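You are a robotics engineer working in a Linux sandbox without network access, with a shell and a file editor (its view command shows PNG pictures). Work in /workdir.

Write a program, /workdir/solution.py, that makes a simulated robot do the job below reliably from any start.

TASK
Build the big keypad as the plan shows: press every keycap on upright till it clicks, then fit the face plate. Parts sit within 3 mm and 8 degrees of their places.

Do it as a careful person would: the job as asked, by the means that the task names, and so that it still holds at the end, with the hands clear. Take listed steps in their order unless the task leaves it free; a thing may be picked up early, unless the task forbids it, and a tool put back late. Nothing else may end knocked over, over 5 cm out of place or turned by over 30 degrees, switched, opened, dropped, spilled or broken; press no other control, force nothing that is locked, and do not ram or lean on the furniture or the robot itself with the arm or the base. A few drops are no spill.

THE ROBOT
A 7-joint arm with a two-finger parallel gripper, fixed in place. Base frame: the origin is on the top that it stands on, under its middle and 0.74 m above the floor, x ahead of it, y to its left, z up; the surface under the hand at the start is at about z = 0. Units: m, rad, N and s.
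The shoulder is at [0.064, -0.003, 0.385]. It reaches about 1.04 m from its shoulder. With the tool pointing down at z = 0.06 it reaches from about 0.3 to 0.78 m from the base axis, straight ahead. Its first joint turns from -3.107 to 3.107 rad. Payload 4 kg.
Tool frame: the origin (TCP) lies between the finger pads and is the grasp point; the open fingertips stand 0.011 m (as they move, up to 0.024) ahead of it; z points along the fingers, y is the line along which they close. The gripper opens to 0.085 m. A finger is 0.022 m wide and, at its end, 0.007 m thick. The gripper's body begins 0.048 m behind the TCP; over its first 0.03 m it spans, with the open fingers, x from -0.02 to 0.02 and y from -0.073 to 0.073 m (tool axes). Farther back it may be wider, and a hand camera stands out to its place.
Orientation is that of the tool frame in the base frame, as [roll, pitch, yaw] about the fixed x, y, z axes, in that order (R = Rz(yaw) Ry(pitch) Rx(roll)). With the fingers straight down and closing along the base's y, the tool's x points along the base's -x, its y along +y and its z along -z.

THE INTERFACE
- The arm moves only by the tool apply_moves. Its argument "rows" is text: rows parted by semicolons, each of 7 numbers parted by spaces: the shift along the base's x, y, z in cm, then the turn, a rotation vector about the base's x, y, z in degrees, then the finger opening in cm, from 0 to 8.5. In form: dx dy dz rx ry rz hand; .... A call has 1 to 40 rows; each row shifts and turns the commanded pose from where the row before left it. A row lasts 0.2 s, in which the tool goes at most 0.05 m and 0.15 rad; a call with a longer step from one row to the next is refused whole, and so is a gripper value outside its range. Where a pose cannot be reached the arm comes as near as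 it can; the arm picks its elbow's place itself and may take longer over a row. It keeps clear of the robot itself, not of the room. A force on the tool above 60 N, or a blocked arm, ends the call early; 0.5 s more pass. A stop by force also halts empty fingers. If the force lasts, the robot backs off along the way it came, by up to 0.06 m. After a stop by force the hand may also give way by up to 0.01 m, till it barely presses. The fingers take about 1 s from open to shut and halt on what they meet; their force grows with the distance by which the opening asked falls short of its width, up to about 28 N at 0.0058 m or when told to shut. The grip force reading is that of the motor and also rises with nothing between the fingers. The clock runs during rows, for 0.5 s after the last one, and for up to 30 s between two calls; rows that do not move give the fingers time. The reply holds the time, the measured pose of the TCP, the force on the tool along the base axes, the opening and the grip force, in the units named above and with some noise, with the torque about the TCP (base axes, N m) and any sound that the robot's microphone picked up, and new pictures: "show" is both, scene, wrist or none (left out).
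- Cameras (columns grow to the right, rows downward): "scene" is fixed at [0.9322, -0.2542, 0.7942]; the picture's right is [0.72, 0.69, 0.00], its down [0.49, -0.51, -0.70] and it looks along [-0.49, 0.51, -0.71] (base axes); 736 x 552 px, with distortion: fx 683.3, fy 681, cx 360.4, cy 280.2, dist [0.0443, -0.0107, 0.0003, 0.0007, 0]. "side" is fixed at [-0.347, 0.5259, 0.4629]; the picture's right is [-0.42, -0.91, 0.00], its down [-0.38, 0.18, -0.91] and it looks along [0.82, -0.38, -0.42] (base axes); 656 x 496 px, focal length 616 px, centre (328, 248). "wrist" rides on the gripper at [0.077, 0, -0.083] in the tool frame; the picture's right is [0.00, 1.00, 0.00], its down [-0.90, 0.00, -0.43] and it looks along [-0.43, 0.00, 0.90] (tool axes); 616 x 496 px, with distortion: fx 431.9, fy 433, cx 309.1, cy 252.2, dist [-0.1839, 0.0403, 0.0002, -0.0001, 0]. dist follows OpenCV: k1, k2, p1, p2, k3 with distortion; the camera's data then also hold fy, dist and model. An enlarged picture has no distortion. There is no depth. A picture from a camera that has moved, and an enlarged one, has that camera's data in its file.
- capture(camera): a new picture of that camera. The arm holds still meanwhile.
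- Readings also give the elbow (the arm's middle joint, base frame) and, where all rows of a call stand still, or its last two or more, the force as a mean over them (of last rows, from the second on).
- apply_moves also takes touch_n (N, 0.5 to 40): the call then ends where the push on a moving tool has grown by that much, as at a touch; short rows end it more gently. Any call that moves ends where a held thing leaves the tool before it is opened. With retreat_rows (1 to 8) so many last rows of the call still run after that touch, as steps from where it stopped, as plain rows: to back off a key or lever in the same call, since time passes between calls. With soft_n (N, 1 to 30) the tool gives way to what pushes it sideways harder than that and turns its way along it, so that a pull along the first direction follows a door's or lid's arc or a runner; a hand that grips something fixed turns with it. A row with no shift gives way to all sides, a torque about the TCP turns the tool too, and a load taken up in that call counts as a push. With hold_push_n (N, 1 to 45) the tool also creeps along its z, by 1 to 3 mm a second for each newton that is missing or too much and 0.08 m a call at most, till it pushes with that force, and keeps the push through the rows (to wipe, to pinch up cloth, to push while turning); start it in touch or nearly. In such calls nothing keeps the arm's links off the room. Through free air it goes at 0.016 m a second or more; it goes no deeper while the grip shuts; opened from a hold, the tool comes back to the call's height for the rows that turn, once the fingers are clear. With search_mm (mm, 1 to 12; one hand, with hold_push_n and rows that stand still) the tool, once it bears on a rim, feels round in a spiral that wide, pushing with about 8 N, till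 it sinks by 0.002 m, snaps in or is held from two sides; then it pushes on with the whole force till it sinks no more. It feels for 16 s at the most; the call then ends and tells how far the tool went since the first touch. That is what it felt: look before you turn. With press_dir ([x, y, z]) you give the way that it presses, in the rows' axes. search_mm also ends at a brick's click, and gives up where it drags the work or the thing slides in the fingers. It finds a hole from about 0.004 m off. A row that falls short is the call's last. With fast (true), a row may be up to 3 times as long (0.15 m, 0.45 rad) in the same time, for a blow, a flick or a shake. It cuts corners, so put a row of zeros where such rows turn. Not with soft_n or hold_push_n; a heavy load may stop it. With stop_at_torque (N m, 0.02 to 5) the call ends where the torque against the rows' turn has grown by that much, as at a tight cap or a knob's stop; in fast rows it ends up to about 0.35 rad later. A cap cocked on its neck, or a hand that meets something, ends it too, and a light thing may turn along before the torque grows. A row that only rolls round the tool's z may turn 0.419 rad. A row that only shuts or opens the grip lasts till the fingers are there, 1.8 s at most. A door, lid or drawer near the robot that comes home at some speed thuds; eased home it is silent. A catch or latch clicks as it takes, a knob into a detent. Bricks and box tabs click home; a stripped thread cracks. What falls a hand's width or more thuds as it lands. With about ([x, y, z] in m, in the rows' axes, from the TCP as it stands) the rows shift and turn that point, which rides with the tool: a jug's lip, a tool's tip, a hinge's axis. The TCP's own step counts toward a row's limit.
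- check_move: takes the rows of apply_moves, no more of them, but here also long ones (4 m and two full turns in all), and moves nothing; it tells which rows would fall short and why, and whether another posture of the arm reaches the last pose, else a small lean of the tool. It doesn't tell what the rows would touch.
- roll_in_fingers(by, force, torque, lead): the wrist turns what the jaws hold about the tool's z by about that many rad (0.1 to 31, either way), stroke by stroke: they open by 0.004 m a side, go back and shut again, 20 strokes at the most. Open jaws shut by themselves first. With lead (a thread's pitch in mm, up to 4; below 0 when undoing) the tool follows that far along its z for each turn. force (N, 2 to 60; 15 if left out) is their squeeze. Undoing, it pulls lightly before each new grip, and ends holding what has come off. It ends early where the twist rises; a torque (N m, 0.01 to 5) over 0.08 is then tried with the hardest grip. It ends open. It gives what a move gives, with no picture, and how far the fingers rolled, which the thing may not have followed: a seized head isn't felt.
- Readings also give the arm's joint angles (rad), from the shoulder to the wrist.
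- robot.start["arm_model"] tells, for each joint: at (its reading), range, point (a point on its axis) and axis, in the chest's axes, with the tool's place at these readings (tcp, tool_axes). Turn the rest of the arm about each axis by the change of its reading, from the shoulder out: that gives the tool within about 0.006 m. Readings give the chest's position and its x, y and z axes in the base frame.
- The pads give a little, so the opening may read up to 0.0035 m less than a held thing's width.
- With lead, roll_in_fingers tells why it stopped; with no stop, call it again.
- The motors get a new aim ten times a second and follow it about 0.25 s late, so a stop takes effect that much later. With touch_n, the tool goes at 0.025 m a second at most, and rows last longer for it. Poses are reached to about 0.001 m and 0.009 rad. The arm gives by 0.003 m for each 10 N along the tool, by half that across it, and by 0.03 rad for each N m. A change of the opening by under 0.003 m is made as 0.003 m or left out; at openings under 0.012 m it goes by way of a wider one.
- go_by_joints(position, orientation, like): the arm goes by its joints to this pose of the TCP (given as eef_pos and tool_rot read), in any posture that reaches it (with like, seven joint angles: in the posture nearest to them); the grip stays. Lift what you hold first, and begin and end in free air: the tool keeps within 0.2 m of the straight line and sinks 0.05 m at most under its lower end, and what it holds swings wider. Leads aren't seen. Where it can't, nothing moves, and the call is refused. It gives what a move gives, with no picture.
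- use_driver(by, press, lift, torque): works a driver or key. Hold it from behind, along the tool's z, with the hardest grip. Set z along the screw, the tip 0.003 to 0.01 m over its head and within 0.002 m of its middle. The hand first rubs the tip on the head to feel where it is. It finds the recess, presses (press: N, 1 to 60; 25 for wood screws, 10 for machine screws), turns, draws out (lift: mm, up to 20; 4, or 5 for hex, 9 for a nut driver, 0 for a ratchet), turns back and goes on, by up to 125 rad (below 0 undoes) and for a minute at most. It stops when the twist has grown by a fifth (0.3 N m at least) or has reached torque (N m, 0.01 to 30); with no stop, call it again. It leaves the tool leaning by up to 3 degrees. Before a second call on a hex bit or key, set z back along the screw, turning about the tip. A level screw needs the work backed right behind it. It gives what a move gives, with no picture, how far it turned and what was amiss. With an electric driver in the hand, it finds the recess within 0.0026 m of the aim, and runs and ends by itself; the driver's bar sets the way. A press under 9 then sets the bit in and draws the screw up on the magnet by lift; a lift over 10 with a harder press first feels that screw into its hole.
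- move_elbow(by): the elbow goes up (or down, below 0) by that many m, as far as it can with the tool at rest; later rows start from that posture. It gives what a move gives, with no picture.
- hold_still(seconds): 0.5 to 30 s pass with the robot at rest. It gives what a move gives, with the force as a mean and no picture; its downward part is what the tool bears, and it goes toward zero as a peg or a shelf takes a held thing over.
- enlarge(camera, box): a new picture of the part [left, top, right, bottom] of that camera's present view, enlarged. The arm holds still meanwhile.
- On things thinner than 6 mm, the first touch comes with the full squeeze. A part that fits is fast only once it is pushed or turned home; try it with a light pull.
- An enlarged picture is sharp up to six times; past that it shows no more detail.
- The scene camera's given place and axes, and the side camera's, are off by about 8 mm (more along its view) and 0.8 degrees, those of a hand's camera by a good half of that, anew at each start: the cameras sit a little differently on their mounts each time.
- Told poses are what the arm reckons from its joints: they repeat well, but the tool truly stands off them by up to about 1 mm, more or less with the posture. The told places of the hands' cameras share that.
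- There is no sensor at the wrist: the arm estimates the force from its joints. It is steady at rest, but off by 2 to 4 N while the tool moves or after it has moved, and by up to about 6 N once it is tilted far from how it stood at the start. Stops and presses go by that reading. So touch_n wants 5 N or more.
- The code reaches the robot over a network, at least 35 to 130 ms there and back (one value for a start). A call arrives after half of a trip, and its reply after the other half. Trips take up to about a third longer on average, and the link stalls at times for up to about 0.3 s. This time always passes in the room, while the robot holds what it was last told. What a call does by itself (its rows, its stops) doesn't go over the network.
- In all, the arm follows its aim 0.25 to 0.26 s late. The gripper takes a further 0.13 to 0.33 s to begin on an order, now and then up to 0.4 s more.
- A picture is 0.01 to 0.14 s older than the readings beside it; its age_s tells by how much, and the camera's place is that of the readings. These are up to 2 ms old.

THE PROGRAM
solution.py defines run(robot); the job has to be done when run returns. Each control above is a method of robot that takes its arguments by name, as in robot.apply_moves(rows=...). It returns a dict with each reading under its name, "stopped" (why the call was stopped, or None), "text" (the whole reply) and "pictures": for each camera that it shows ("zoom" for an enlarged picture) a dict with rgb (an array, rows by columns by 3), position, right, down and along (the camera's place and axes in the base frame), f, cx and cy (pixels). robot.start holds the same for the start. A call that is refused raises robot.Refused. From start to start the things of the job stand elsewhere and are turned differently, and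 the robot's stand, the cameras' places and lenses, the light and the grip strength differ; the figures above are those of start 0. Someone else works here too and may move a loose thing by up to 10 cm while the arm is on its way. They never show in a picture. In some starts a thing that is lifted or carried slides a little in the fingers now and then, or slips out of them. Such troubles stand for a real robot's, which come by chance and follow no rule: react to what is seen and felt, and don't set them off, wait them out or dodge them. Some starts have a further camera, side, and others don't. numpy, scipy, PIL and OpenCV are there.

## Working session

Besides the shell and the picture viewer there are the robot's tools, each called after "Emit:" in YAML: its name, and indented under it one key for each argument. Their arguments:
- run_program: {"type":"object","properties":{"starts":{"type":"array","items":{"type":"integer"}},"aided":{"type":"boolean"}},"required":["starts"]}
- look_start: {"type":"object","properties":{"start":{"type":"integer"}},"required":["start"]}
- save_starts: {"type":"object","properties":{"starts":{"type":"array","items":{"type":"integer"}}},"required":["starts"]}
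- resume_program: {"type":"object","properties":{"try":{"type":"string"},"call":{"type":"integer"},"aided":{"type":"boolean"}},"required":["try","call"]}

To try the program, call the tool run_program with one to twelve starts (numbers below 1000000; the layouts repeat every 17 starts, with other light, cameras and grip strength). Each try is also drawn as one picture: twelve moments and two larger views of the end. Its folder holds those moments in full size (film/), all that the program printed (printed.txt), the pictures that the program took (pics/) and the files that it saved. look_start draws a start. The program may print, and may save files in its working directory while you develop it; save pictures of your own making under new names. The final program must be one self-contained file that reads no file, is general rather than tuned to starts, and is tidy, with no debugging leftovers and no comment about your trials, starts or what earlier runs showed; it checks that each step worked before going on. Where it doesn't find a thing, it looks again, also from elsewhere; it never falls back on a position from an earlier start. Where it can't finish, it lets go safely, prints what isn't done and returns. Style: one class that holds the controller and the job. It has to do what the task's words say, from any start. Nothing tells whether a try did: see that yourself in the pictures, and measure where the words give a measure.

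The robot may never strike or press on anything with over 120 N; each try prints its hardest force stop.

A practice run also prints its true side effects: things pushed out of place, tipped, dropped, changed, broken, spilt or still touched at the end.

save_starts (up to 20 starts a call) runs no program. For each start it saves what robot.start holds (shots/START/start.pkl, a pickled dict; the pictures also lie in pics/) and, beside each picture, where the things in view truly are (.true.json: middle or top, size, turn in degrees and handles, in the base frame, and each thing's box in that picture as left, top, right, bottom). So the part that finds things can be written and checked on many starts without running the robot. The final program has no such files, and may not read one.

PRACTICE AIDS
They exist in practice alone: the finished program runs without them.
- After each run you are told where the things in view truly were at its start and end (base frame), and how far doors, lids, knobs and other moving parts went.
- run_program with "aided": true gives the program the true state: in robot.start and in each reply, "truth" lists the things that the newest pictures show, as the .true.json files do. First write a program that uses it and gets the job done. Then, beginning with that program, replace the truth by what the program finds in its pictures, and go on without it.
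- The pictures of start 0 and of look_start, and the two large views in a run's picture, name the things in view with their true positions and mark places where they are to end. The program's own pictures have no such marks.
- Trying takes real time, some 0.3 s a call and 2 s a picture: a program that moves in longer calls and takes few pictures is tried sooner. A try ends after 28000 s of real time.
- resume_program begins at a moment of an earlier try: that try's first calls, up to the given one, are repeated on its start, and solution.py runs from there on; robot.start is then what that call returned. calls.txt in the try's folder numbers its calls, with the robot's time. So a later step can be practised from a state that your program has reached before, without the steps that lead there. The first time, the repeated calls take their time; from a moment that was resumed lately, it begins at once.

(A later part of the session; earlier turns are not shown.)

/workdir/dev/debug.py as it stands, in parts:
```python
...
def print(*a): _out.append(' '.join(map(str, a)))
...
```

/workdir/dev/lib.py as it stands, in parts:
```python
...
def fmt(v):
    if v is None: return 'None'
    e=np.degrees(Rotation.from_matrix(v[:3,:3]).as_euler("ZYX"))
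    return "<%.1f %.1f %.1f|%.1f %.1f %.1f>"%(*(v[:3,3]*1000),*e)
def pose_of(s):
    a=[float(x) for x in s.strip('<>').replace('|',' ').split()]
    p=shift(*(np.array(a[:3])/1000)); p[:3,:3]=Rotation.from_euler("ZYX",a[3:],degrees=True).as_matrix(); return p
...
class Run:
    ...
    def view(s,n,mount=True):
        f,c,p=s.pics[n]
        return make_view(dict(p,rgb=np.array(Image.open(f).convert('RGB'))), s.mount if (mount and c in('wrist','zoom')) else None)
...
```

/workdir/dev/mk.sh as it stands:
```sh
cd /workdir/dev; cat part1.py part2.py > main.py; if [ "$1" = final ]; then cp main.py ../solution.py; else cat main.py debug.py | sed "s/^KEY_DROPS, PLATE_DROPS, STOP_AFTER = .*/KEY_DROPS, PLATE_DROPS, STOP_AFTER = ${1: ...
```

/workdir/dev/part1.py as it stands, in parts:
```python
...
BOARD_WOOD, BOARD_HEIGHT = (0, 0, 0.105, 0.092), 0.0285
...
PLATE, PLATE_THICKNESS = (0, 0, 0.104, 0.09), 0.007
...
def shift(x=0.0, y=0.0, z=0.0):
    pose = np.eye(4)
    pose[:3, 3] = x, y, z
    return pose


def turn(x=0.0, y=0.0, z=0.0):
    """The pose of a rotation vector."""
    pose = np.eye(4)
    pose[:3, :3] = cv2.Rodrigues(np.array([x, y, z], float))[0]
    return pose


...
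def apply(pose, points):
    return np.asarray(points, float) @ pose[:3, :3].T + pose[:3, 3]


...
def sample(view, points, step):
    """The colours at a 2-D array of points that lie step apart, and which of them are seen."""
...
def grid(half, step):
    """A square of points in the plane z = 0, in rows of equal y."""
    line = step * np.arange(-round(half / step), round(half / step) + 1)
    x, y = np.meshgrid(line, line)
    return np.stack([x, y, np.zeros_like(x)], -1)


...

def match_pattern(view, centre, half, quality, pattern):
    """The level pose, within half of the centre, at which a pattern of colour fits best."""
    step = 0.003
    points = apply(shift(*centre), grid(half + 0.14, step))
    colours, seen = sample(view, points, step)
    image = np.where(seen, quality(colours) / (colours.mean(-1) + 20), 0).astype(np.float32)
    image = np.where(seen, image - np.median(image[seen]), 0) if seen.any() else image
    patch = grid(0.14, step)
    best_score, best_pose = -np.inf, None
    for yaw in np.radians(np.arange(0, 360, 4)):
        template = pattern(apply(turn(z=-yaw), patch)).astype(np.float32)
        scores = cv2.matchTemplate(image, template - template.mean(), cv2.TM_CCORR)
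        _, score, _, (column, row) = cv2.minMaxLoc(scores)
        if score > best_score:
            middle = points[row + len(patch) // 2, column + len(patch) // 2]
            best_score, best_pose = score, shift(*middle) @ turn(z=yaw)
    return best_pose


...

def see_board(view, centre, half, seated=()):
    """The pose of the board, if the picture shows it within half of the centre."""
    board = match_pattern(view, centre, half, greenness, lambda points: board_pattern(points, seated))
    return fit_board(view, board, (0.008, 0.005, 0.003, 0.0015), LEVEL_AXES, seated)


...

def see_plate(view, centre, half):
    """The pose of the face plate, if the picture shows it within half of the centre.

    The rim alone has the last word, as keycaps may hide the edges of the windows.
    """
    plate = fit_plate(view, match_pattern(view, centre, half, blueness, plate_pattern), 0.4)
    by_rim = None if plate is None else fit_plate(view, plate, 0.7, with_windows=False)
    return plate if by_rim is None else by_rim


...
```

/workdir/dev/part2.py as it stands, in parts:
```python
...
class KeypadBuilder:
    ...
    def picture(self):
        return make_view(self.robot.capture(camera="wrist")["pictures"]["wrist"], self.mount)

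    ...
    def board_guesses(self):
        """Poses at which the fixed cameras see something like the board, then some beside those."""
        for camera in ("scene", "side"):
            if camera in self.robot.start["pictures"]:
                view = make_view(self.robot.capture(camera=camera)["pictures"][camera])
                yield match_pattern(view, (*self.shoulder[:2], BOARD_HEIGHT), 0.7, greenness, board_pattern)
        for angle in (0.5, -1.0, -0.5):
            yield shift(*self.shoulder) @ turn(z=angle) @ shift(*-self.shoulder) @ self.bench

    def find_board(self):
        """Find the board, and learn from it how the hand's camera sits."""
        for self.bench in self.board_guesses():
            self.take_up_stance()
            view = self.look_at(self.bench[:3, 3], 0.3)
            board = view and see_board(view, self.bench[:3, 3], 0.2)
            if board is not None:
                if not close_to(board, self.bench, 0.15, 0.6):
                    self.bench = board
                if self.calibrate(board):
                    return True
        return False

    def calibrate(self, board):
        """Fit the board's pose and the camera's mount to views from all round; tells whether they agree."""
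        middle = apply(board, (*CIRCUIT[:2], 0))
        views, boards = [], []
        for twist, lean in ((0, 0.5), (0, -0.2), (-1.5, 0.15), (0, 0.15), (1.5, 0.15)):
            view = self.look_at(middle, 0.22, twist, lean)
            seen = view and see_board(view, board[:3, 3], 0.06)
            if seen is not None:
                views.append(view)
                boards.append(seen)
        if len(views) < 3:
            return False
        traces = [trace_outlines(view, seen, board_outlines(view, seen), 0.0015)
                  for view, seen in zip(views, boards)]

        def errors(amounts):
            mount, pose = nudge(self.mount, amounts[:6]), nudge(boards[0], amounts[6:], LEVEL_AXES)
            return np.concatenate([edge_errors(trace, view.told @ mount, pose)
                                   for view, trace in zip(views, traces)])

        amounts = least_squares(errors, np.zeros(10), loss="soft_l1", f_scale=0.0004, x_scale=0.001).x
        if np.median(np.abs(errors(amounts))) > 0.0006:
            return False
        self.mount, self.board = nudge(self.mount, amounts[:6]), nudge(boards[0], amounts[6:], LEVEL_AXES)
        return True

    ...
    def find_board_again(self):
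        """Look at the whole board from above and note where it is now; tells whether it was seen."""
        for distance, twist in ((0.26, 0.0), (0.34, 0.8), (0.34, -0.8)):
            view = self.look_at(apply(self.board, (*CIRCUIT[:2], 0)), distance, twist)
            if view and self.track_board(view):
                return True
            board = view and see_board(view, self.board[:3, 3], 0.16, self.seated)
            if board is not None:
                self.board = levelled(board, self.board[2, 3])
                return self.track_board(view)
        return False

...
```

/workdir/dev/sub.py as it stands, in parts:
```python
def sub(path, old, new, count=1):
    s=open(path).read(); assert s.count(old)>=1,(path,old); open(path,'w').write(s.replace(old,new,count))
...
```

```bash
cd /workdir/dev; sed -n 420,790p part2.py; cat debug.py
```

```text
    def take_stock(self, view):
        """Note the loose keycaps and the plate that a picture shows."""
        lying = self.table_height() + TRAY_FLOOR
        centre = meet_plane(view.camera[:3, 3], view.camera[:3, 2], lying + KEY_HEIGHT)
        keys = see_keys(view, shift(*centre), 0.34)
        if apart(self.board, shift(*centre)) < 0.2:
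            keys += see_keys(view, self.board @ shift(z=SEATED_TOP), 0.11)
        self.note_keys(distinct(keys))
        if self.plate is None:
            self.plate = see_plate(view, (*centre[:2], lying + PLATE_THICKNESS), 0.2)

    def survey(self, found, first=None):
        """Look from one place after another, beginning at first, till found() is true."""
        places = [apply(self.board, (x, y, 0)) for x, y in LOOKOUTS]
        if first is not None:
            places = sorted(places + [first[:3, 3]], key=lambda place: apart(shift(*place), first))
        for twist, (x, y, _) in product((0.0, 1.0), places):
            if found():
                break
            view = self.look_at((x, y, self.table_height() + KEY_HEIGHT), 0.3, twist)
            if view:
                self.take_stock(view)
        return found()

    # ------------------------------------------------------------ grasping

    def board_obstacles(self):
        points = [walls(self.board, BOARD_WOOD, -BOARD_HEIGHT, 0)]
        for x, y in DOWELS:
            points += [walls(self.board, (x, y, 0.008, 0.008), 0, POST_TOP),
                       walls(self.board, (x, y, 0.003, 0.003), POST_TOP, DOWEL_TOP)]
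        return np.vstack(points)

    def obstacles(self, name=None):
        """Points on all that is known to stand on the table, but for the named part."""
        faces = [key.pose for key in self.keys.values() if key.name != name] + list(map(self.seat, self.seated))
        points = [self.board_obstacles()] + [walls(face, KEY_FACE, -KEY_HEIGHT, 0) for face in faces]
        if self.plate is not None and name != "plate":
            points += [walls(self.plate, PLATE, -PLATE_THICKNESS, 0), walls(self.plate, DISPLAY, 0, DISPLAY_HEIGHT)]
        return np.vstack(points)

    def can_place(self, tool, posts):
        return (self.reachable(tool) and abs(angles_of(tool)[1]) < 0.55
                and clearance(tool, SEAT_OPENING, posts) > 0.0015)

    def plan_grasps(self, name, face, seat, sides, depths, opening):
        """Ways to take a part by the block under a face, so as to set it on its seat; easiest first."""
        obstacles, posts = self.obstacles(name), self.board_obstacles()
        obstacles = obstacles[np.argsort(np.linalg.norm(obstacles - face[:3, 3], axis=1))[:2500]]
        failures = [grasp for grasp in self.failed_grasps if apart(grasp.face, face) < 0.008]
        plans = []
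        for side, lean, depth in product(sides, np.radians(np.arange(-35, 56, 5)), depths):
            grip = pinch(side * np.pi / 2, lean, depth)
            grasp, placed = face @ grip, seat @ grip
            if not all(map(self.reachable, [grasp] + way_out(grasp))):
                continue
            cost = (abs(lean) + 0.08 * abs(self.twist_of(grasp)) + 60 * (depths[0] - depth)
                    + (0.06 * abs(self.twist_of(placed)) if self.can_place(placed, posts) else 0.5)
                    + 150 * max(0, 0.004 - clearance(grasp, opening, obstacles))
                    + sum(1.0 for failure in failures if failure.side % 2 == side % 2)
                    + sum(0.5 for failure in failures if failure.side == side and abs(failure.lean - lean) < 0.1))
            plans.append(SimpleNamespace(face=face, side=side, lean=lean, depth=depth, grip=grip, cost=cost))
        return sorted(plans, key=lambda plan: plan.cost)

    def approach(self, plans, opening):
        """Go to the ready pose of the first plan that the arm can follow with some play; gives it."""
        self.opening = opening
        for plan in plans[:80]:
            grasp = plan.face @ plan.grip
            raised, ready = way_out(grasp)
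            play = [shift(x, y) @ grasp for x, y in product((-0.002, 0.002), repeat=2)]
            if self.travel(ready, then=[raised, *play]):
                return plan
        self.take_up_stance()
        return None

    def grasp(self, plan, face, width):
        """Come down on a part from the ready pose, take it and lift it; gives its pose in the hand."""
        grasp = face @ plan.grip
        raised, ready = way_out(grasp)
        if self.move([ready, raised, raised], step=0.015, touch_n=FIRM_TOUCH) and self.settle(raised):
            self.touch_down(grasp)
            if fingertip_height(inverse(face) @ self.tool) < -0.0045:
                opening = self.opening
                self.set_opening(0.0)
                if self.holds(width):
                    held = inverse(self.tool) @ face
                    held[1, 3] = 0  # the pads centre it
                    if self.move(way_out(self.tool), step=0.02) and self.holds(width):
                        return held
                    self.put_down_here()
                    return None
                self.set_opening(max(opening, self.reading["gripper_width"] + 0.004))
        self.failed_grasps.append(plan)
        self.move(way_out(self.tool))
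        return None

    def put_down_here(self):
        """Lower whatever the fingers hold till it rests on something, let go and draw back."""
        self.move([self.tool])
        if self.holding():
            drop = fingertip_height(self.tool) - self.table_height() + 0.003
            self.touch_down(shift(z=-drop) @ self.tool)
            self.set_opening(min(self.reading["gripper_width"] + 0.008, WIDE_OPEN))
            self.move(way_out(self.tool))

    def carry(self, held, target, thickness):
        """Carry a part, level and clear of the dowels, to above its target."""
        end = levelled(target, self.board[2, 3] + CARRY_HEIGHT + thickness) @ inverse(held)
        placed = target @ inverse(held)
        return self.travel(end, end[2, 3], then=[placed, *way_out(placed)]) and self.holding()

    # ------------------------------------------------------------ the keycaps

    def plan_key(self, name):
        return self.plan_grasps(name, self.keys[name].pose, self.seat(name), range(4), (0.0105, 0.007), KEY_OPENING)

    def pick_key(self, key):
        """Look closely at a keycap and take it; gives its pose in the hand, or None."""
        plan = self.approach(self.plan_key(key.name), KEY_OPENING)
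        if not plan:
            return None
        view = self.close_up(key.pose, 0.032)
        face = measure_key(view, key.name, key.pose, ALL_AXES)
        held, self.last_seen = None, key.pose
        if face is not None:
            key.pose = levelled(face) if tilt_of(face) < 0.1 else face
            key.ink = ink_image(view, key.pose, 0.0125)
            if close_to(key.pose, plan.face, 0.012, 0.15) and not self.on_stem(key):
                held = self.grasp(plan, key.pose, 2 * KEY_FACE[2])
                del self.keys[key.name]
        else:
            del self.keys[key.name]
        return held

    def on_stem(self, key):
        seat = self.seat(key.name)
        return close_to(shift(z=seat[2, 3] - key.pose[2, 3]) @ key.pose, seat, 0.004, 0.14)

    def measure_held_key(self, key, held):
        """Where a keycap now sits in the fingers, or None."""
        expected = self.tool @ held
        face = follow_held_key(self.close_up(expected, 0.028), key, expected, np.abs(held[1, :2]).argmax())
        return None if face is None else inverse(self.tool) @ face

    def hover_over_stem(self, key, held):
        """Carry a keycap to its stem and look at both; gives its pose in the hand, or None."""
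        for _ in range(3):
            seat = self.seat(key.name)
            if not (self.can_place(seat @ inverse(held), self.board_obstacles()) and self.carry(held, seat, KEY_HEIGHT)):
                break
            if self.track_board(self.picture()):
                return self.measure_held_key(key, held)
            if not self.find_board_again():
                break
        return None

    def slip_onto_stem(self, key, held, feel):
        """Lower a keycap till its stem is in it, feeling round for it if told; tells whether it is."""
        seat = self.seat(key.name)
        home = seat @ inverse(held)
        over_stem = shift(z=STEM_TOP + KEY_HEIGHT - SEATED_TOP + 0.004) @ home
        if not (self.move([shift(z=0.022) @ over_stem, over_stem, over_stem], step=0.012, touch_n=FIRM_TOUCH)
                and self.settle(over_stem)):
            return False
        self.touch_down(shift(z=-0.007) @ home, FIRM_TOUCH, step=0.002)
        if feel and self.tool[2, 3] - home[2, 3] > 0.0055:
            self.push_down(FIRM_TOUCH, search_mm=4)
        if self.clicked or not self.holding():
            return self.clicked
        held = self.measure_held_key(key, held)
        return held is not None and close_to(self.tool @ held, shift(z=0.0005) @ seat, 0.0032, 0.1)

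    def press_home(self, name):
        """Press a keycap with the shut fingertips till it clicks; tells whether it is home."""
        face = self.seat(name)[:3, 3]
        self.opening = 0.0
        for heading in (angles_of(self.tool)[0], self.azimuth(face)):
            on_face = shift(*face) @ attitude(heading, 0) @ shift(z=-FINGERTIP)
            if self.travel(shift(z=0.025) @ on_face, then=[on_face]):
                break
        else:
            return False
        self.set_opening(0.0)
        self.move([shift(z=-0.007) @ on_face], step=0.004, touch_n=FIRM_TOUCH)
        self.clicked = False
        pressed = abs(self.tool[2, 3] - on_face[2, 3]) < 0.004
        for force in PUSHES:
            if pressed and not self.clicked:
                self.push_down(force)
        self.lift(0.05)
        return pressed

    def press_on(self, key, held):
        """Put the held keycap on its stem and press it home; tells whether it is."""
        self.clicked = False
        for attempt in range(4):
            measured = self.hover_over_stem(key, held)
            if measured is None:
                break
            held = measured
            home = self.seat(key.name) @ inverse(held)
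            if not self.can_place(home, self.board_obstacles()) or fingertip_height(home) < self.board[2, 3] + 0.004:
                break
            if self.slip_onto_stem(key, held, feel=attempt >= 2):
                self.last_seen = self.seat(key.name)
                self.set_opening(SEAT_OPENING)
                self.lift(0.03)
                return self.clicked or self.press_home(key.name)
            self.lift(0.02)
        self.set_aside(key, held)
        return False

    def set_aside(self, key, held):
        """Set a keycap down on the free table before the board, where it is easy to take anew."""
        self.move([self.tool])
        obstacles = self.obstacles()
        for y, x in product((-0.17, -0.24, -0.31), (0.08, 0.0, 0.16, -0.08)):
            point = apply(self.board, (x, y, KEY_HEIGHT - BOARD_HEIGHT))
            yaw = self.azimuth(point) + yaw_of(self.tool @ held) - angles_of(self.tool)[0]
            spot = shift(*point) @ turn(z=yaw)
            if self.holding() and np.linalg.norm(obstacles[:, :2] - spot[:2, 3], axis=1).min() > 0.05:
                if self.carry(held, spot, KEY_HEIGHT):
                    self.keys[key.name] = SimpleNamespace(name=key.name, pose=spot, score=0)
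                    break
        self.last_seen = self.tool @ held
        self.put_down_here()

    def check_keys(self):
        """Look at the board; gives the names of the keycaps that are seen upright on their stems."""
        good = set()
        for twist in (0.0, 0.8, -0.8):
            view = len(good) < len(SEATS) and self.look_at(apply(self.board, (*CIRCUIT[:2], 0)), 0.23, twist)
            if view and (self.track_board(view) or self.find_board_again()):
                view = self.close_up(self.board @ shift(*CIRCUIT[:2], SEATED_TOP), 0.085)
                for name in set(SEATS) - good:
                    pose, score = fit_key(view, name, self.seat(name), FLAT_AXES)
                    if score > 0 and close_to(pose, self.seat(name), 0.0025, 0.1):
                        good.add(name)
        return good

    def mount_key(self, key):
        """Bring a keycap home on its stem; tells whether it is."""
        if self.on_stem(key):
            return self.press_home(self.keys.pop(key.name).name)
        held = self.pick_key(key)
        return held is not None and self.press_on(key, held)

    def next_key(self, names):
        """The keycap to take next: one that lies in the way on the board, or else the easiest."""
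        def cost(name):
            astray = inside(apply(inverse(self.board), self.keys[name].pose[:3, 3]), BOARD_WOOD)
            return min([plan.cost for plan in self.plan_key(name)], default=9) - 2 * astray

        return min(names, key=cost)

    def mount_keys(self):
        """Press all keycaps on; tells whether all are seen on their stems in the end."""
        tries = dict.fromkeys(SEATS, 0)
        while True:
            if len(self.seated) == len(SEATS):
                self.seated = self.check_keys()
            wanted = [name for name in SEATS if name not in self.seated and tries[name] < 8]
            if not wanted:
                return len(self.seated) == len(SEATS)
            if not self.survey(lambda: all(name in self.keys for name in wanted), self.last_seen):
                for name in wanted:
                    tries[name] += 0 if name in self.keys else 4
                wanted = [name for name in wanted if name in self.keys]
            if wanted:
                name = self.next_key(wanted)
                tries[name] += 1
                if self.mount_key(self.keys[name]):
                    self.seated.add(name)

    # ------------------------------------------------------------ the face plate

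    def plate_seat(self):
        return self.board @ shift(z=POST_TOP + PLATE_THICKNESS)

    def look_at_plate(self, expected):
        """Look at the plate from above; gives its pose, or None if it isn't about there."""
        view = self.look_at(expected[:3, 3], 0.26)
        return view and see_plate(view, expected[:3, 3], 0.12)

    def pick_plate(self):
        """Take the plate by its display; gives its pose in the hand, or None."""
        display = shift(*DISPLAY[:2], DISPLAY_HEIGHT)
        plans = self.plan_grasps("plate", self.plate @ display, self.plate_seat() @ display, (0, 2), (0.016,),
                                 DISPLAY_OPENING)
        plan = self.approach(plans, DISPLAY_OPENING)
        plate = plan and see_plate(self.picture(), self.plate[:3, 3], 0.12)
        if plate is None or not close_to(plate, self.plate, 0.012, 0.1):
            return None
        held = self.grasp(plan, plate @ display, 2 * DISPLAY[3])
        return None if held is None else held @ inverse(display)

    def lay_plate(self, held):
        """Carry the plate to the board and lower it onto the dowels; tells whether it is down."""
        thickness = PLATE_THICKNESS + 0.006
        if not (self.carry(held, self.plate_seat() @ shift(y=-0.085), thickness) and self.track_board(self.picture())):
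            return False
        seat = self.plate_seat()
        over_dowels = shift(z=DOWEL_TOP - POST_TOP + 0.005) @ seat
        if not self.carry(held, seat, thickness):
            return False
        for _ in range(4):
            plate = fit_plate(self.picture(), self.tool @ held, 0.45)
            if plate is None:
                return False
            held = inverse(self.tool) @ plate
            if close_to(plate, over_dowels, 0.0012, 0.01):
                break
            self.move([over_dowels @ inverse(held)] * 2, step=0.006, touch_n=FIRM_TOUCH)
        self.touch_down(shift(z=-0.004) @ seat @ inverse(held))
        if self.holding() and close_to(self.tool @ held, seat, 0.004, 0.03):
            self.set_opening(SEAT_OPENING)
            self.move(way_out(self.tool), step=0.015)
            return True
        self.lift(over_dowels[2, 3] - (self.tool @ held)[2, 3] + 0.01)
        return False

    def plate_is_fitted(self):
        """Whether the plate lies level at the height of the posts, which it only can round the keys."""
        seat = self.plate_seat()
        return close_to(self.plate, shift(*self.plate[:2, 3], seat[2, 3]) @ turn(z=yaw_of(self.plate)), 0.0025, 0.03)

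    def mount_plate(self):
        """Fit the face plate; tells whether it is seen in its place in the end."""
        for _ in range(8):
            last_seen = self.plate
            self.plate = None if last_seen is None else self.look_at_plate(last_seen)
            if not self.survey(lambda: self.plate is not None, last_seen):
                return False
            if self.plate_is_fitted():
                return True
            held = self.pick_plate()
            if held is None:
                continue
            if self.lay_plate(held):
                self.plate = self.plate_seat()
                continue
            self.move([self.tool])
            if not (self.holding() and self.carry(held, self.plate, PLATE_THICKNESS + 0.006)):
                self.plate = self.tool @ held
            self.put_down_here()
            self.find_board_again()
        return False

    # ------------------------------------------------------------ the job

    def build(self):
        """Do the job; gives what is left undone, or None."""
        if not self.find_board():
            return "the switch board was not found, so nothing is built"
        if not self.mount_keys():
            missing = ", ".join(name for name in SEATS if name not in self.seated)
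            return f"keycaps {missing} are not on, so the face plate is not fitted either"
        if not self.mount_plate():
            return "all keycaps are on, but the face plate is not fitted"
        return None


def run(robot):
    builder = KeypadBuilder(robot)
    undone = builder.build()
    print(f"Not done: {undone}." if undone else "The keypad is built.")


# ======== development tracing ========
import time as _time, pickle as _pickle, traceback as _tb
_plain_run = run
_out = []
_print = print
def print(*a): _out.append(' '.join(map(str, a)))
LIMIT = 1300
KEY_DROPS, PLATE_DROPS, STOP_AFTER = (), 0, False
def _fmt(v):
    if isinstance(v, np.ndarray) and v.shape == (4, 4):
        e = np.degrees(Rotation.from_matrix(v[:3, :3]).as_euler("ZYX"))
        return "<%.1f %.1f %.1f|%.1f %.1f %.1f>" % (*(v[:3, 3] * 1000), *e)
    if isinstance(v, SimpleNamespace):
        if hasattr(v, "side"): return "plan(side %d lean %.0f depth %.1f cost %.2f)" % (v.side, np.degrees(v.lean), v.depth * 1000, v.cost)
        if hasattr(v, "name"): return "%s:%.2f%s" % (v.name, v.score, _fmt(v.pose))
        return "view"
    if isinstance(v, (list, tuple, set)): return "[" + " ".join(_fmt(x) for x in list(v)[:12]) + "]" if len(v) <= 12 else "[..%d]" % len(v)
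    if isinstance(v, np.ndarray): return str(v.round(3).tolist()) if v.size < 8 else "arr"
    if isinstance(v, float): return "%.4g" % v
    if callable(v): return "fn"
    return str(v)
class _Proxy:
    def __init__(self, r): self._r = r; self.start = r.start; self.Refused = r.Refused; self.n = 0; self.log = []; self.t = 0; self.w = 0; self.carries = self.plates = 0; self.rng = np.random.default_rng(int(np.asarray(r.start["pictures"]["wrist"]["rgb"], float).sum()))
    def __getattr__(self, name):
        f = getattr(self._r, name)
        def call(**kw):
            drop = False
            if name == "apply_moves" and len(kw) == 1 and self.w > 0.02 and kw["rows"].endswith(" 0.0000") and kw["rows"].count(";") >= 5:
                rows = kw["rows"].split(";"); far = np.abs(np.array([r.split()[:2] for r in rows], float).sum(0)).max() > 8
                if far and self.w > 0.027: self.carries += 1; drop = self.carries in KEY_DROPS
                elif far: self.plates += 1; drop = self.plates <= PLATE_DROPS
            if drop:
                k = self.rng.integers(1, len(rows) - 1)
                f(rows=";".join(rows[:k] + [r.rsplit(" ", 1)[0] + " 4.0" for r in rows[k:k + 3]])); kw = dict(rows="0 0 0 0 0 0 4;0 0 0 0 0 0 4;0 0 0 0 0 0 0")
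            try:
                rep = f(**kw)
                if drop: rep["stopped"] = "DROPPED"; print("DROP at row %d of %d" % (k, len(rows)), rep["eef_pos"])
                self.w = rep.get("gripper_width", self.w)
            except self.Refused as e: print("EXC refused", name, str(e)[:150]); raise
            self.n += 1
            self.log.append((self.n, name, kw, {k: v for k, v in rep.items() if k != "pictures"}, {c: {k: v for k, v in p.items() if k != "rgb"} for c, p in rep.get("pictures", {}).items()}))
            if "time" in rep: self.t = rep["time"]
            if self.t > LIMIT: raise SystemError("time limit")
            if name == "check_move":
                if "would fall short" in rep: print("      #%d check: %s" % (self.n, rep["would fall short"][:150]))
            elif "eef_pos" in rep and (rep["stopped"] or "heard" in rep or "hold_push_n" in kw or name != "apply_moves"):
                print("      #%d %s %s pos %s F %s w %s heard %s went %s stop: %s" % (self.n, name, {k: v for k, v in kw.items() if k not in ("rows", "press_dir", "position", "orientation", "like")}, rep["eef_pos"], rep["wrist_force"], rep["gripper_width"], rep.get("heard"), rep.get("the tool went since the first touch"), str(rep["stopped"])[:110]))
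            return rep
        return call
def _trace(owner, name, P, depth=[0]):
    f = owner[name] if isinstance(owner, dict) else getattr(owner, name)
    def g(*a, **k):
        n0 = P.n; depth[0] += 1
        try: r = f(*a, **k)
        finally: depth[0] -= 1
        print("  " * depth[0] + "%s(%s) #%d-%d t%.0f -> %s" % (name, " ".join(_fmt(x) for x in a if not isinstance(x, KeypadBuilder)), n0, P.n, P.t, _fmt(r)))
        if name == "calibrate": print("  MOUNT", _fmt(a[0].mount), "BOARD", _fmt(a[0].board)); P.mount = a[0].mount; P.board = a[0].board
        if name == "track_board": print("      BOARD", _fmt(a[0].board))
        if name == "take_stock": print("  STOCK missing", [n for n in SEATS if n not in a[0].keys and n not in a[0].seated], "plate", a[0].plate is not None)
        return r
    if isinstance(owner, dict): owner[name] = g
    else: setattr(owner, name, g)
def run(robot):
    P = _Proxy(robot); P.mount = P.board = None
    for n in "calibrate take_stock approach grasp put_down_here set_aside measure_held_key press_on pick_key check_keys look_at_plate measure_plate pick_plate lay_plate take_up_stance track_board find_board_again slip_onto_stem press_home right_key".split():
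        if hasattr(KeypadBuilder, n): _trace(KeypadBuilder, n, P)
    for n in ("measure_key", "fit_plate"): _trace(_plain_run.__globals__, n, P)
    try: _plain_run(P)
    except SystemError: print("LIMIT")
    except Exception: print("EXC", _tb.format_exc()[-900:])
    finally:
        _pickle.dump(dict(log=P.log, mount=P.mount, board=P.board), open("log.pkl", "wb")); open("trace.txt", "w").write("\n".join(_out) + "\n"); _print(_out[-1][-300:], "cpu %.0f t %.0f" % (_time.process_time(), P.t))
```

```bash
cd /workdir/dev; sh mk.sh final; cat lib.py | head -60; cat sub.py; ls /workdir; ls /workdir/tries 2>/dev/null | tail -12
```

```text
import sys, json, pickle, glob, os
sys.path.insert(0,'/workdir/dev')
from main import *
import main
from PIL import Image
def fmt(v):
    if v is None: return 'None'
    e=np.degrees(Rotation.from_matrix(v[:3,:3]).as_euler("ZYX"))
    return "<%.1f %.1f %.1f|%.1f %.1f %.1f>"%(*(v[:3,3]*1000),*e)
def pose_of(s):
    a=[float(x) for x in s.strip('<>').replace('|',' ').split()]
    p=shift(*(np.array(a[:3])/1000)); p[:3,:3]=Rotation.from_euler("ZYX",a[3:],degrees=True).as_matrix(); return p
def tool_of(rep):
    t=shift(*rep['eef_pos']); t[:3,:3]=Rotation.from_euler('xyz',rep['tool_rot']).as_matrix(); return t
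class Run:
    def __init__(s,name):
        s.dir=sorted(glob.glob('/workdir/runs/%s*'%name.rstrip('/')),key=len)[0]
        d=pickle.load(open(s.dir+'/log.pkl','rb')); s.log=d['log']; s.mount=d['mount']; s.board=d['board']
        files=sorted([f for f in glob.glob(s.dir+'/pics/*.png') if not os.path.basename(f).startswith('000_')],key=lambda f:int(os.path.basename(f).split('_')[0]))
        calls=[(e[0],c,p) for e in s.log for c,p in e[4].items()]
        s.pics={}
        if len(files)==len(calls):
            for f,(n,c,p) in zip(files,calls): s.pics[n]=(f,c,p)
        else:
            js=[(f,json.load(open(f[:-3]+'json'))) for f in files]; i=0
            for n,c,p in calls:
                if i<len(js) and js[i][0].endswith(c+'.png') and np.allclose(js[i][1]['position'],p['position'],atol=2e-4): s.pics[n]=(js[i][0],c,p); i+=1
    def view(s,n,mount=True):
        f,c,p=s.pics[n]
        return make_view(dict(p,rgb=np.array(Image.open(f).convert('RGB'))), s.mount if (mount and c in('wrist','zoom')) else None)
    def tool(s,n):
        for e in reversed(s.log[:n]):
            if 'eef_pos' in e[3]: return tool_of(e[3])
    def rep(s,n): return s.log[n-1][3]
def draw(view,pts,col=(0,255,255),img=None,r=1):
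    if img is None: img=view.blurred[0].astype(np.uint8).copy()
    for u,v in project(view,pts):
        if abs(u)<5000 and abs(v)<5000: cv2.circle(img,(int(u*16),int(v*16)),r*16,col,-1,cv2.LINE_AA,4)
    return img
def save(imgs,cols=3,w=500,path='/workdir/view/m.png'):
    h=max(int(i.shape[0]*w/i.shape[1]) for i in imgs); rows=(len(imgs)+cols-1)//cols
    out=np.zeros((rows*h,cols*w,3),np.uint8)
    for k,i in enumerate(imgs):
        j=cv2.resize(i,(w,int(i.shape[0]*w/i.shape[1])),interpolation=cv2.INTER_AREA)
        out[k//cols*h:k//cols*h+j.shape[0],k%cols*w:k%cols*w+w]=j
    Image.fromarray(out).save(path)
def sub(path, old, new, count=1):
    s=open(path).read(); assert s.count(old)>=1,(path,old); open(path,'w').write(s.replace(old,new,count))
def between(path, first, last, new):
    s=open(path).read(); a=s.index(first); b=s.index(last,a); open(path,'w').write(s[:a]+new+s[b:])
__pycache__
dev
pics
runs
shots
solution.py
start0
view
```

```bash
cd /workdir/runs; ls | tail -8; for s in 1 3; do echo == $s; grep -n -A60 "DROP at" 014_start$s/trace.txt | grep -v "BOARD\|track_board" | cut -c1-190 | head -32; done
```

```text
013_start110
013_start111
014_start0
014_start1
014_start2
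014_start3
014_start4
014_start5
== 1
210:DROP at row 3 of 11 [0.2997, -0.4961, 0.1129]
211-      #343 apply_moves {} pos [0.2997, -0.4961, 0.1129] F [1.4, 0.1, -1.6] w 0.0 heard None went None stop: DROPPED
212-lay_plate(<-2.6 62.6 28.6|-0.0 -9.8 179.8>) #341-343 t500 -> False
213-put_down_here() #344-345 t502 -> None
214-      #346 move_elbow {'by': -0.06566997449510159} pos [0.2998, -0.4962, 0.1125] F [1.2, -1.3, -0.4] w 0.0 heard None went None stop: None
217-find_board_again() #345-349 t507 -> True
218-  fit_plate(view <291.2 -588.5 84.2|-88.0 0.0 0.0> 0.4) #352-352 t509 -> None
219-look_at_plate(<237.2 -498.5 84.2|-89.9 -0.1 0.0>) #349-352 t509 -> None
220-  fit_plate(view <294.8 -591.5 12.0|-88.0 0.0 0.0> 0.4) #355-355 t511 -> <291.3 -584.6 40.7|-87.7 16.2 0.1>
221-  fit_plate(view <291.3 -584.6 40.7|-87.7 16.2 0.1> 0.7) #355-355 t511 -> None
222-take_stock(view) #355-355 t511 -> None
223-  STOCK missing [] plate True
224-  approach([..18] 0.042) #355-357 t520 -> plan(side 0 lean 5 depth 16.0 cost 0.23)
225-  fit_plate(view <285.3 -536.6 40.7|4.0 0.0 0.0> 0.4) #358-358 t520 -> None
226-pick_plate() #355-358 t520 -> None
227-  fit_plate(view <291.3 -581.6 40.7|-88.0 0.0 0.0> 0.4) #361-361 t524 -> <291.9 -584.4 40.6|-87.7 16.2 0.2>
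228-  fit_plate(view <291.9 -584.4 40.6|-87.7 16.2 0.2> 0.7) #361-361 t524 -> <291.9 -584.1 40.5|-87.7 15.8 0.1>
229-look_at_plate(<291.3 -584.6 40.7|-87.7 16.2 0.1>) #358-361 t524 -> <291.9 -584.1 40.5|-87.7 15.8 0.1>
230-  approach([..18] 0.042) #361-363 t529 -> plan(side 0 lean 5 depth 16.0 cost 0.23)
231-  fit_plate(view <285.9 -536.1 40.5|4.0 0.0 0.0> 0.4) #364-364 t529 -> None
232-pick_plate() #361-364 t529 -> None
233-  fit_plate(view <291.9 -581.1 40.5|-88.0 0.0 0.0> 0.4) #367-367 t533 -> <291.8 -584.4 40.5|-87.7 16.3 0.3>
234-  fit_plate(view <291.8 -584.4 40.5|-87.7 16.3 0.3> 0.7) #367-367 t533 -> <291.7 -584.0 40.3|-87.7 15.9 0.2>
235-look_at_plate(<291.9 -584.1 40.5|-87.7 15.8 0.1>) #364-367 t533 -> <291.7 -584.0 40.3|-87.7 15.9 0.2>
236-  approach([..18] 0.042) #367-369 t537 -> plan(side 0 lean 5 depth 16.0 cost 0.23)
237-  fit_plate(view <285.7 -536.0 40.3|4.0 0.0 0.0> 0.4) #370-370 t537 -> None
238-pick_plate() #367-370 t537 -> None
239-  fit_plate(view <291.7 -581.0 40.3|-88.0 0.0 0.0> 0.4) #373-373 t542 -> <291.7 -584.4 40.4|-87.7 16.3 0.3>
240-  fit_plate(view <291.7 -584.4 40.4|-87.7 16.3 0.3> 0.7) #373-373 t542 -> <291.8 -584.0 40.1|-87.7 15.8 0.2>
241-look_at_plate(<291.7 -584.0 40.3|-87.7 15.9 0.2>) #370-373 t542 -> <291.8 -584.0 40.1|-87.7 15.8 0.2>
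242-  approach([..18] 0.042) #373-375 t546 -> plan(side 0 lean 5 depth 16.0 cost 0.23)
243-  fit_plate(view <285.8 -536.0 40.1|4.0 0.0 0.0> 0.4) #376-376 t546 -> None
== 3
200:DROP at row 3 of 11 [0.5418, 0.3075, 0.1118]
201-      #325 apply_moves {} pos [0.5418, 0.3075, 0.1118] F [-2.2, 0.4, -1.8] w 0.0 heard None went None stop: DROPPED
202-lay_plate(<-4.0 62.5 29.9|-0.3 -15.0 -179.8>) #323-325 t461 -> False
203-put_down_here() #326-327 t462 -> None
204-      #328 move_elbow {'by': -0.06182321326953677} pos [0.5421, 0.3075, 0.1119] F [-1.4, -0.8, -0.4] w 0.0 heard None went None stop: None
207-find_board_again() #327-331 t468 -> True
208-  fit_plate(view <602.0 281.0 82.2|4.0 0.0 0.0> 0.4) #334-334 t470 -> <597.2 278.3 45.8|0.8 20.0 0.1>
209-  fit_plate(view <597.2 278.3 45.8|0.8 20.0 0.1> 0.7) #334-334 t470 -> <597.3 278.2 45.6|0.8 19.9 0.2>
210-look_at_plate(<545.0 245.0 82.2|-0.5 -0.1 -0.0>) #331-334 t470 -> <597.3 278.2 45.6|0.8 19.9 0.2>
211-  approach([..16] 0.042) #334-336 t474 -> plan(side 0 lean 10 depth 16.0 cost 0.33)
212-  fit_plate(view <543.3 272.2 45.6|96.0 0.0 0.0> 0.4) #337-337 t474 -> None
213-pick_plate() #334-337 t474 -> None
214-  fit_plate(view <594.3 278.2 45.6|0.0 0.0 0.0> 0.4) #340-340 t478 -> <596.8 278.2 45.6|0.7 20.0 0.1>
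215-  fit_plate(view <596.8 278.2 45.6|0.7 20.0 0.1> 0.7) #340-340 t478 -> <596.6 278.1 45.7|0.8 19.9 0.2>
216-look_at_plate(<597.3 278.2 45.6|0.8 19.9 0.2>) #337-340 t478 -> <596.6 278.1 45.7|0.8 19.9 0.2>
217-  approach([..18] 0.042) #340-342 t482 -> plan(side 0 lean 5 depth 16.0 cost 0.24)
218-  fit_plate(view <533.6 272.1 45.7|96.0 0.0 0.0> 0.4) #343-343 t482 -> None
219-pick_plate() #340-343 t482 -> None
220-  fit_plate(view <593.6 278.1 45.7|0.0 0.0 0.0> 0.4) #346-346 t487 -> <597.1 278.3 45.9|0.8 20.0 0.2>
221-  fit_plate(view <597.1 278.3 45.9|0.8 20.0 0.2> 0.7) #346-346 t487 -> <596.8 278.3 45.9|0.8 19.8 0.3>
222-look_at_plate(<596.6 278.1 45.7|0.8 19.9 0.2>) #343-346 t487 -> <596.8 278.3 45.9|0.8 19.8 0.3>
223-  approach([..18] 0.042) #346-348 t491 -> plan(side 0 lean 5 depth 16.0 cost 0.24)
224-  fit_plate(view <533.8 272.3 45.9|96.0 0.0 0.0> 0.4) #349-349 t491 -> None
225-pick_plate() #346-349 t491 -> None
226-  fit_plate(view <593.8 278.3 45.9|0.0 0.0 0.0> 0.4) #352-352 t495 -> <597.0 278.2 45.5|0.7 20.0 0.1>
227-  fit_plate(view <597.0 278.2 45.5|0.7 20.0 0.1> 0.7) #352-352 t495 -> <596.7 278.2 45.6|0.8 19.8 0.2>
228-look_at_plate(<596.8 278.3 45.9|0.8 19.8 0.3>) #349-352 t495 -> <596.7 278.2 45.6|0.8 19.8 0.2>
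229-  approach([..18] 0.042) #352-354 t499 -> plan(side 0 lean 5 depth 16.0 cost 0.24)
230-  fit_plate(view <533.7 272.2 45.6|96.0 0.0 0.0> 0.4) #355-355 t499 -> None
231-pick_plate() #352-355 t499 -> None
232-  fit_plate(view <593.7 278.2 45.6|0.0 0.0 0.0> 0.4) #358-358 t504 -> <596.8 278.3 45.6|0.8 20.0 0.2>
233-  fit_plate(view <596.8 278.3 45.6|0.8 20.0 0.2> 0.7) #358-358 t504 -> <596.6 278.3 45.6|0.8 19.8 0.2>
```

```bash
cd /workdir/dev; cat > e1.py <<'EOF'
from sub import *
sub('part1.py','''def match_pattern(view, centre, half, quality, pattern):
    """The level pose, within half of the centre, at which a pattern of colour fits best."""
    step = 0.003
    points = apply(shift(*centre), grid(half + 0.14, step))
    colours, seen = sample(view, points, step)
''','''def match_pattern(view, plane, half, quality, pattern):
    """The pose in a plane, within half of its origin, at which a pattern of colour fits best."""
    step = 0.003
    points = grid(half + 0.14, step)
    colours, seen = sample(view, apply(plane, points), step)
''')
sub('part1.py','best_score, best_pose = score, shift(*middle) @ turn(z=yaw)','best_score, best_pose = score, plane @ shift(*middle) @ turn(z=yaw)')
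sub('part1.py','''def see_board(view, centre, half, seated=()):
    """The pose of the board, if the picture shows it within half of the centre."""
    board = match_pattern(view, centre, half,''','''def see_board(view, expected, half, seated=()):
    """The pose of the board, if the picture shows it within half of the expected one."""
    board = match_pattern(view, expected, half,''')
sub('part1.py','''def see_plate(view, centre, half):
    """The pose of the face plate, if the picture shows it within half of the centre.
''','''def see_plate(view, expected, half):
    """The pose of the face plate, if the picture shows it within half of the expected one.
''')
sub('part1.py','match_pattern(view, centre, half, blueness','match_pattern(view, expected, half, blueness')
sub('part2.py','match_pattern(view, (*self.shoulder[:2], BOARD_HEIGHT), 0.7','match_pattern(view, shift(*self.shoulder[:2], BOARD_HEIGHT), 0.7')
sub('part2.py','see_board(view, self.bench[:3, 3], 0.2)','see_board(view, self.bench, 0.2)')
sub('part2.py','see_board(view, board[:3, 3], 0.06)','see_board(view, board, 0.06)')
sub('part2.py','see_board(view, self.board[:3, 3], 0.16, self.seated)','see_board(view, self.board, 0.16, self.seated)')
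sub('part2.py','see_plate(view, (*centre[:2], lying + PLATE_THICKNESS), 0.2)','see_plate(view, shift(*centre[:2], lying + PLATE_THICKNESS), 0.2)')
sub('part2.py','see_plate(view, expected[:3, 3], 0.12)','see_plate(view, expected, 0.12)')
sub('part2.py','see_plate(self.picture(), self.plate[:3, 3], 0.12)','see_plate(self.picture(), self.plate, 0.12)')
EOF
python3 e1.py; grep -n "see_plate\|see_board\|match_pattern" part1.py part2.py; sh mk.sh final
cat > t40.py <<'EOF'
from lib import *
for name,n,p in (('014_start1/',358,'<291.3 -584.6 40.7|-87.7 16.2 0.1>'),('014_start1/',364,'<291.9 -584.1 40.5|-87.7 15.8 0.1>'),('014_start3/',337,'<597.3 278.2 45.6|0.8 19.9 0.2>')):
    r=Run(name); print(p, fmt(see_plate(r.view(n),pose_of(p),0.12)))
EOF
python3 t40.py
```

```text
part1.py:299:def match_pattern(view, plane, half, quality, pattern):
part1.py:359:def see_board(view, expected, half, seated=()):
part1.py:361:    board = match_pattern(view, expected, half, greenness, lambda points: board_pattern(points, seated))
part1.py:381:def see_plate(view, expected, half):
part1.py:386:    plate = fit_plate(view, match_pattern(view, expected, half, blueness, plate_pattern), 0.4)
part2.py:347:                yield match_pattern(view, shift(*self.shoulder[:2], BOARD_HEIGHT), 0.7, greenness, board_pattern)
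part2.py:356:            board = view and see_board(view, self.bench, 0.2)
part2.py:370:            seen = view and see_board(view, board, 0.06)
part2.py:403:            board = view and see_board(view, self.board, 0.16, self.seated)
part2.py:430:            self.plate = see_plate(view, shift(*centre[:2], lying + PLATE_THICKNESS), 0.2)
part2.py:704:        return view and see_plate(view, expected, 0.12)
part2.py:712:        plate = plan and see_plate(self.picture(), self.plate, 0.12)
<291.3 -584.6 40.7|-87.7 16.2 0.1> <291.4 -584.5 40.1|-87.7 16.0 0.1>
<291.9 -584.1 40.5|-87.7 15.8 0.1> <291.5 -584.5 40.3|-87.8 16.0 0.1>
<597.3 278.2 45.6|0.8 19.9 0.2> <596.7 278.1 46.0|0.6 19.7 -0.0>
```

```bash
cd /workdir/dev; sh mk.sh "(2,5,9), 1, False"; grep -n "^KEY_DROPS" ../solution.py
```

```text
1348:KEY_DROPS, PLATE_DROPS, STOP_AFTER = (2,5,9), 1, False
```

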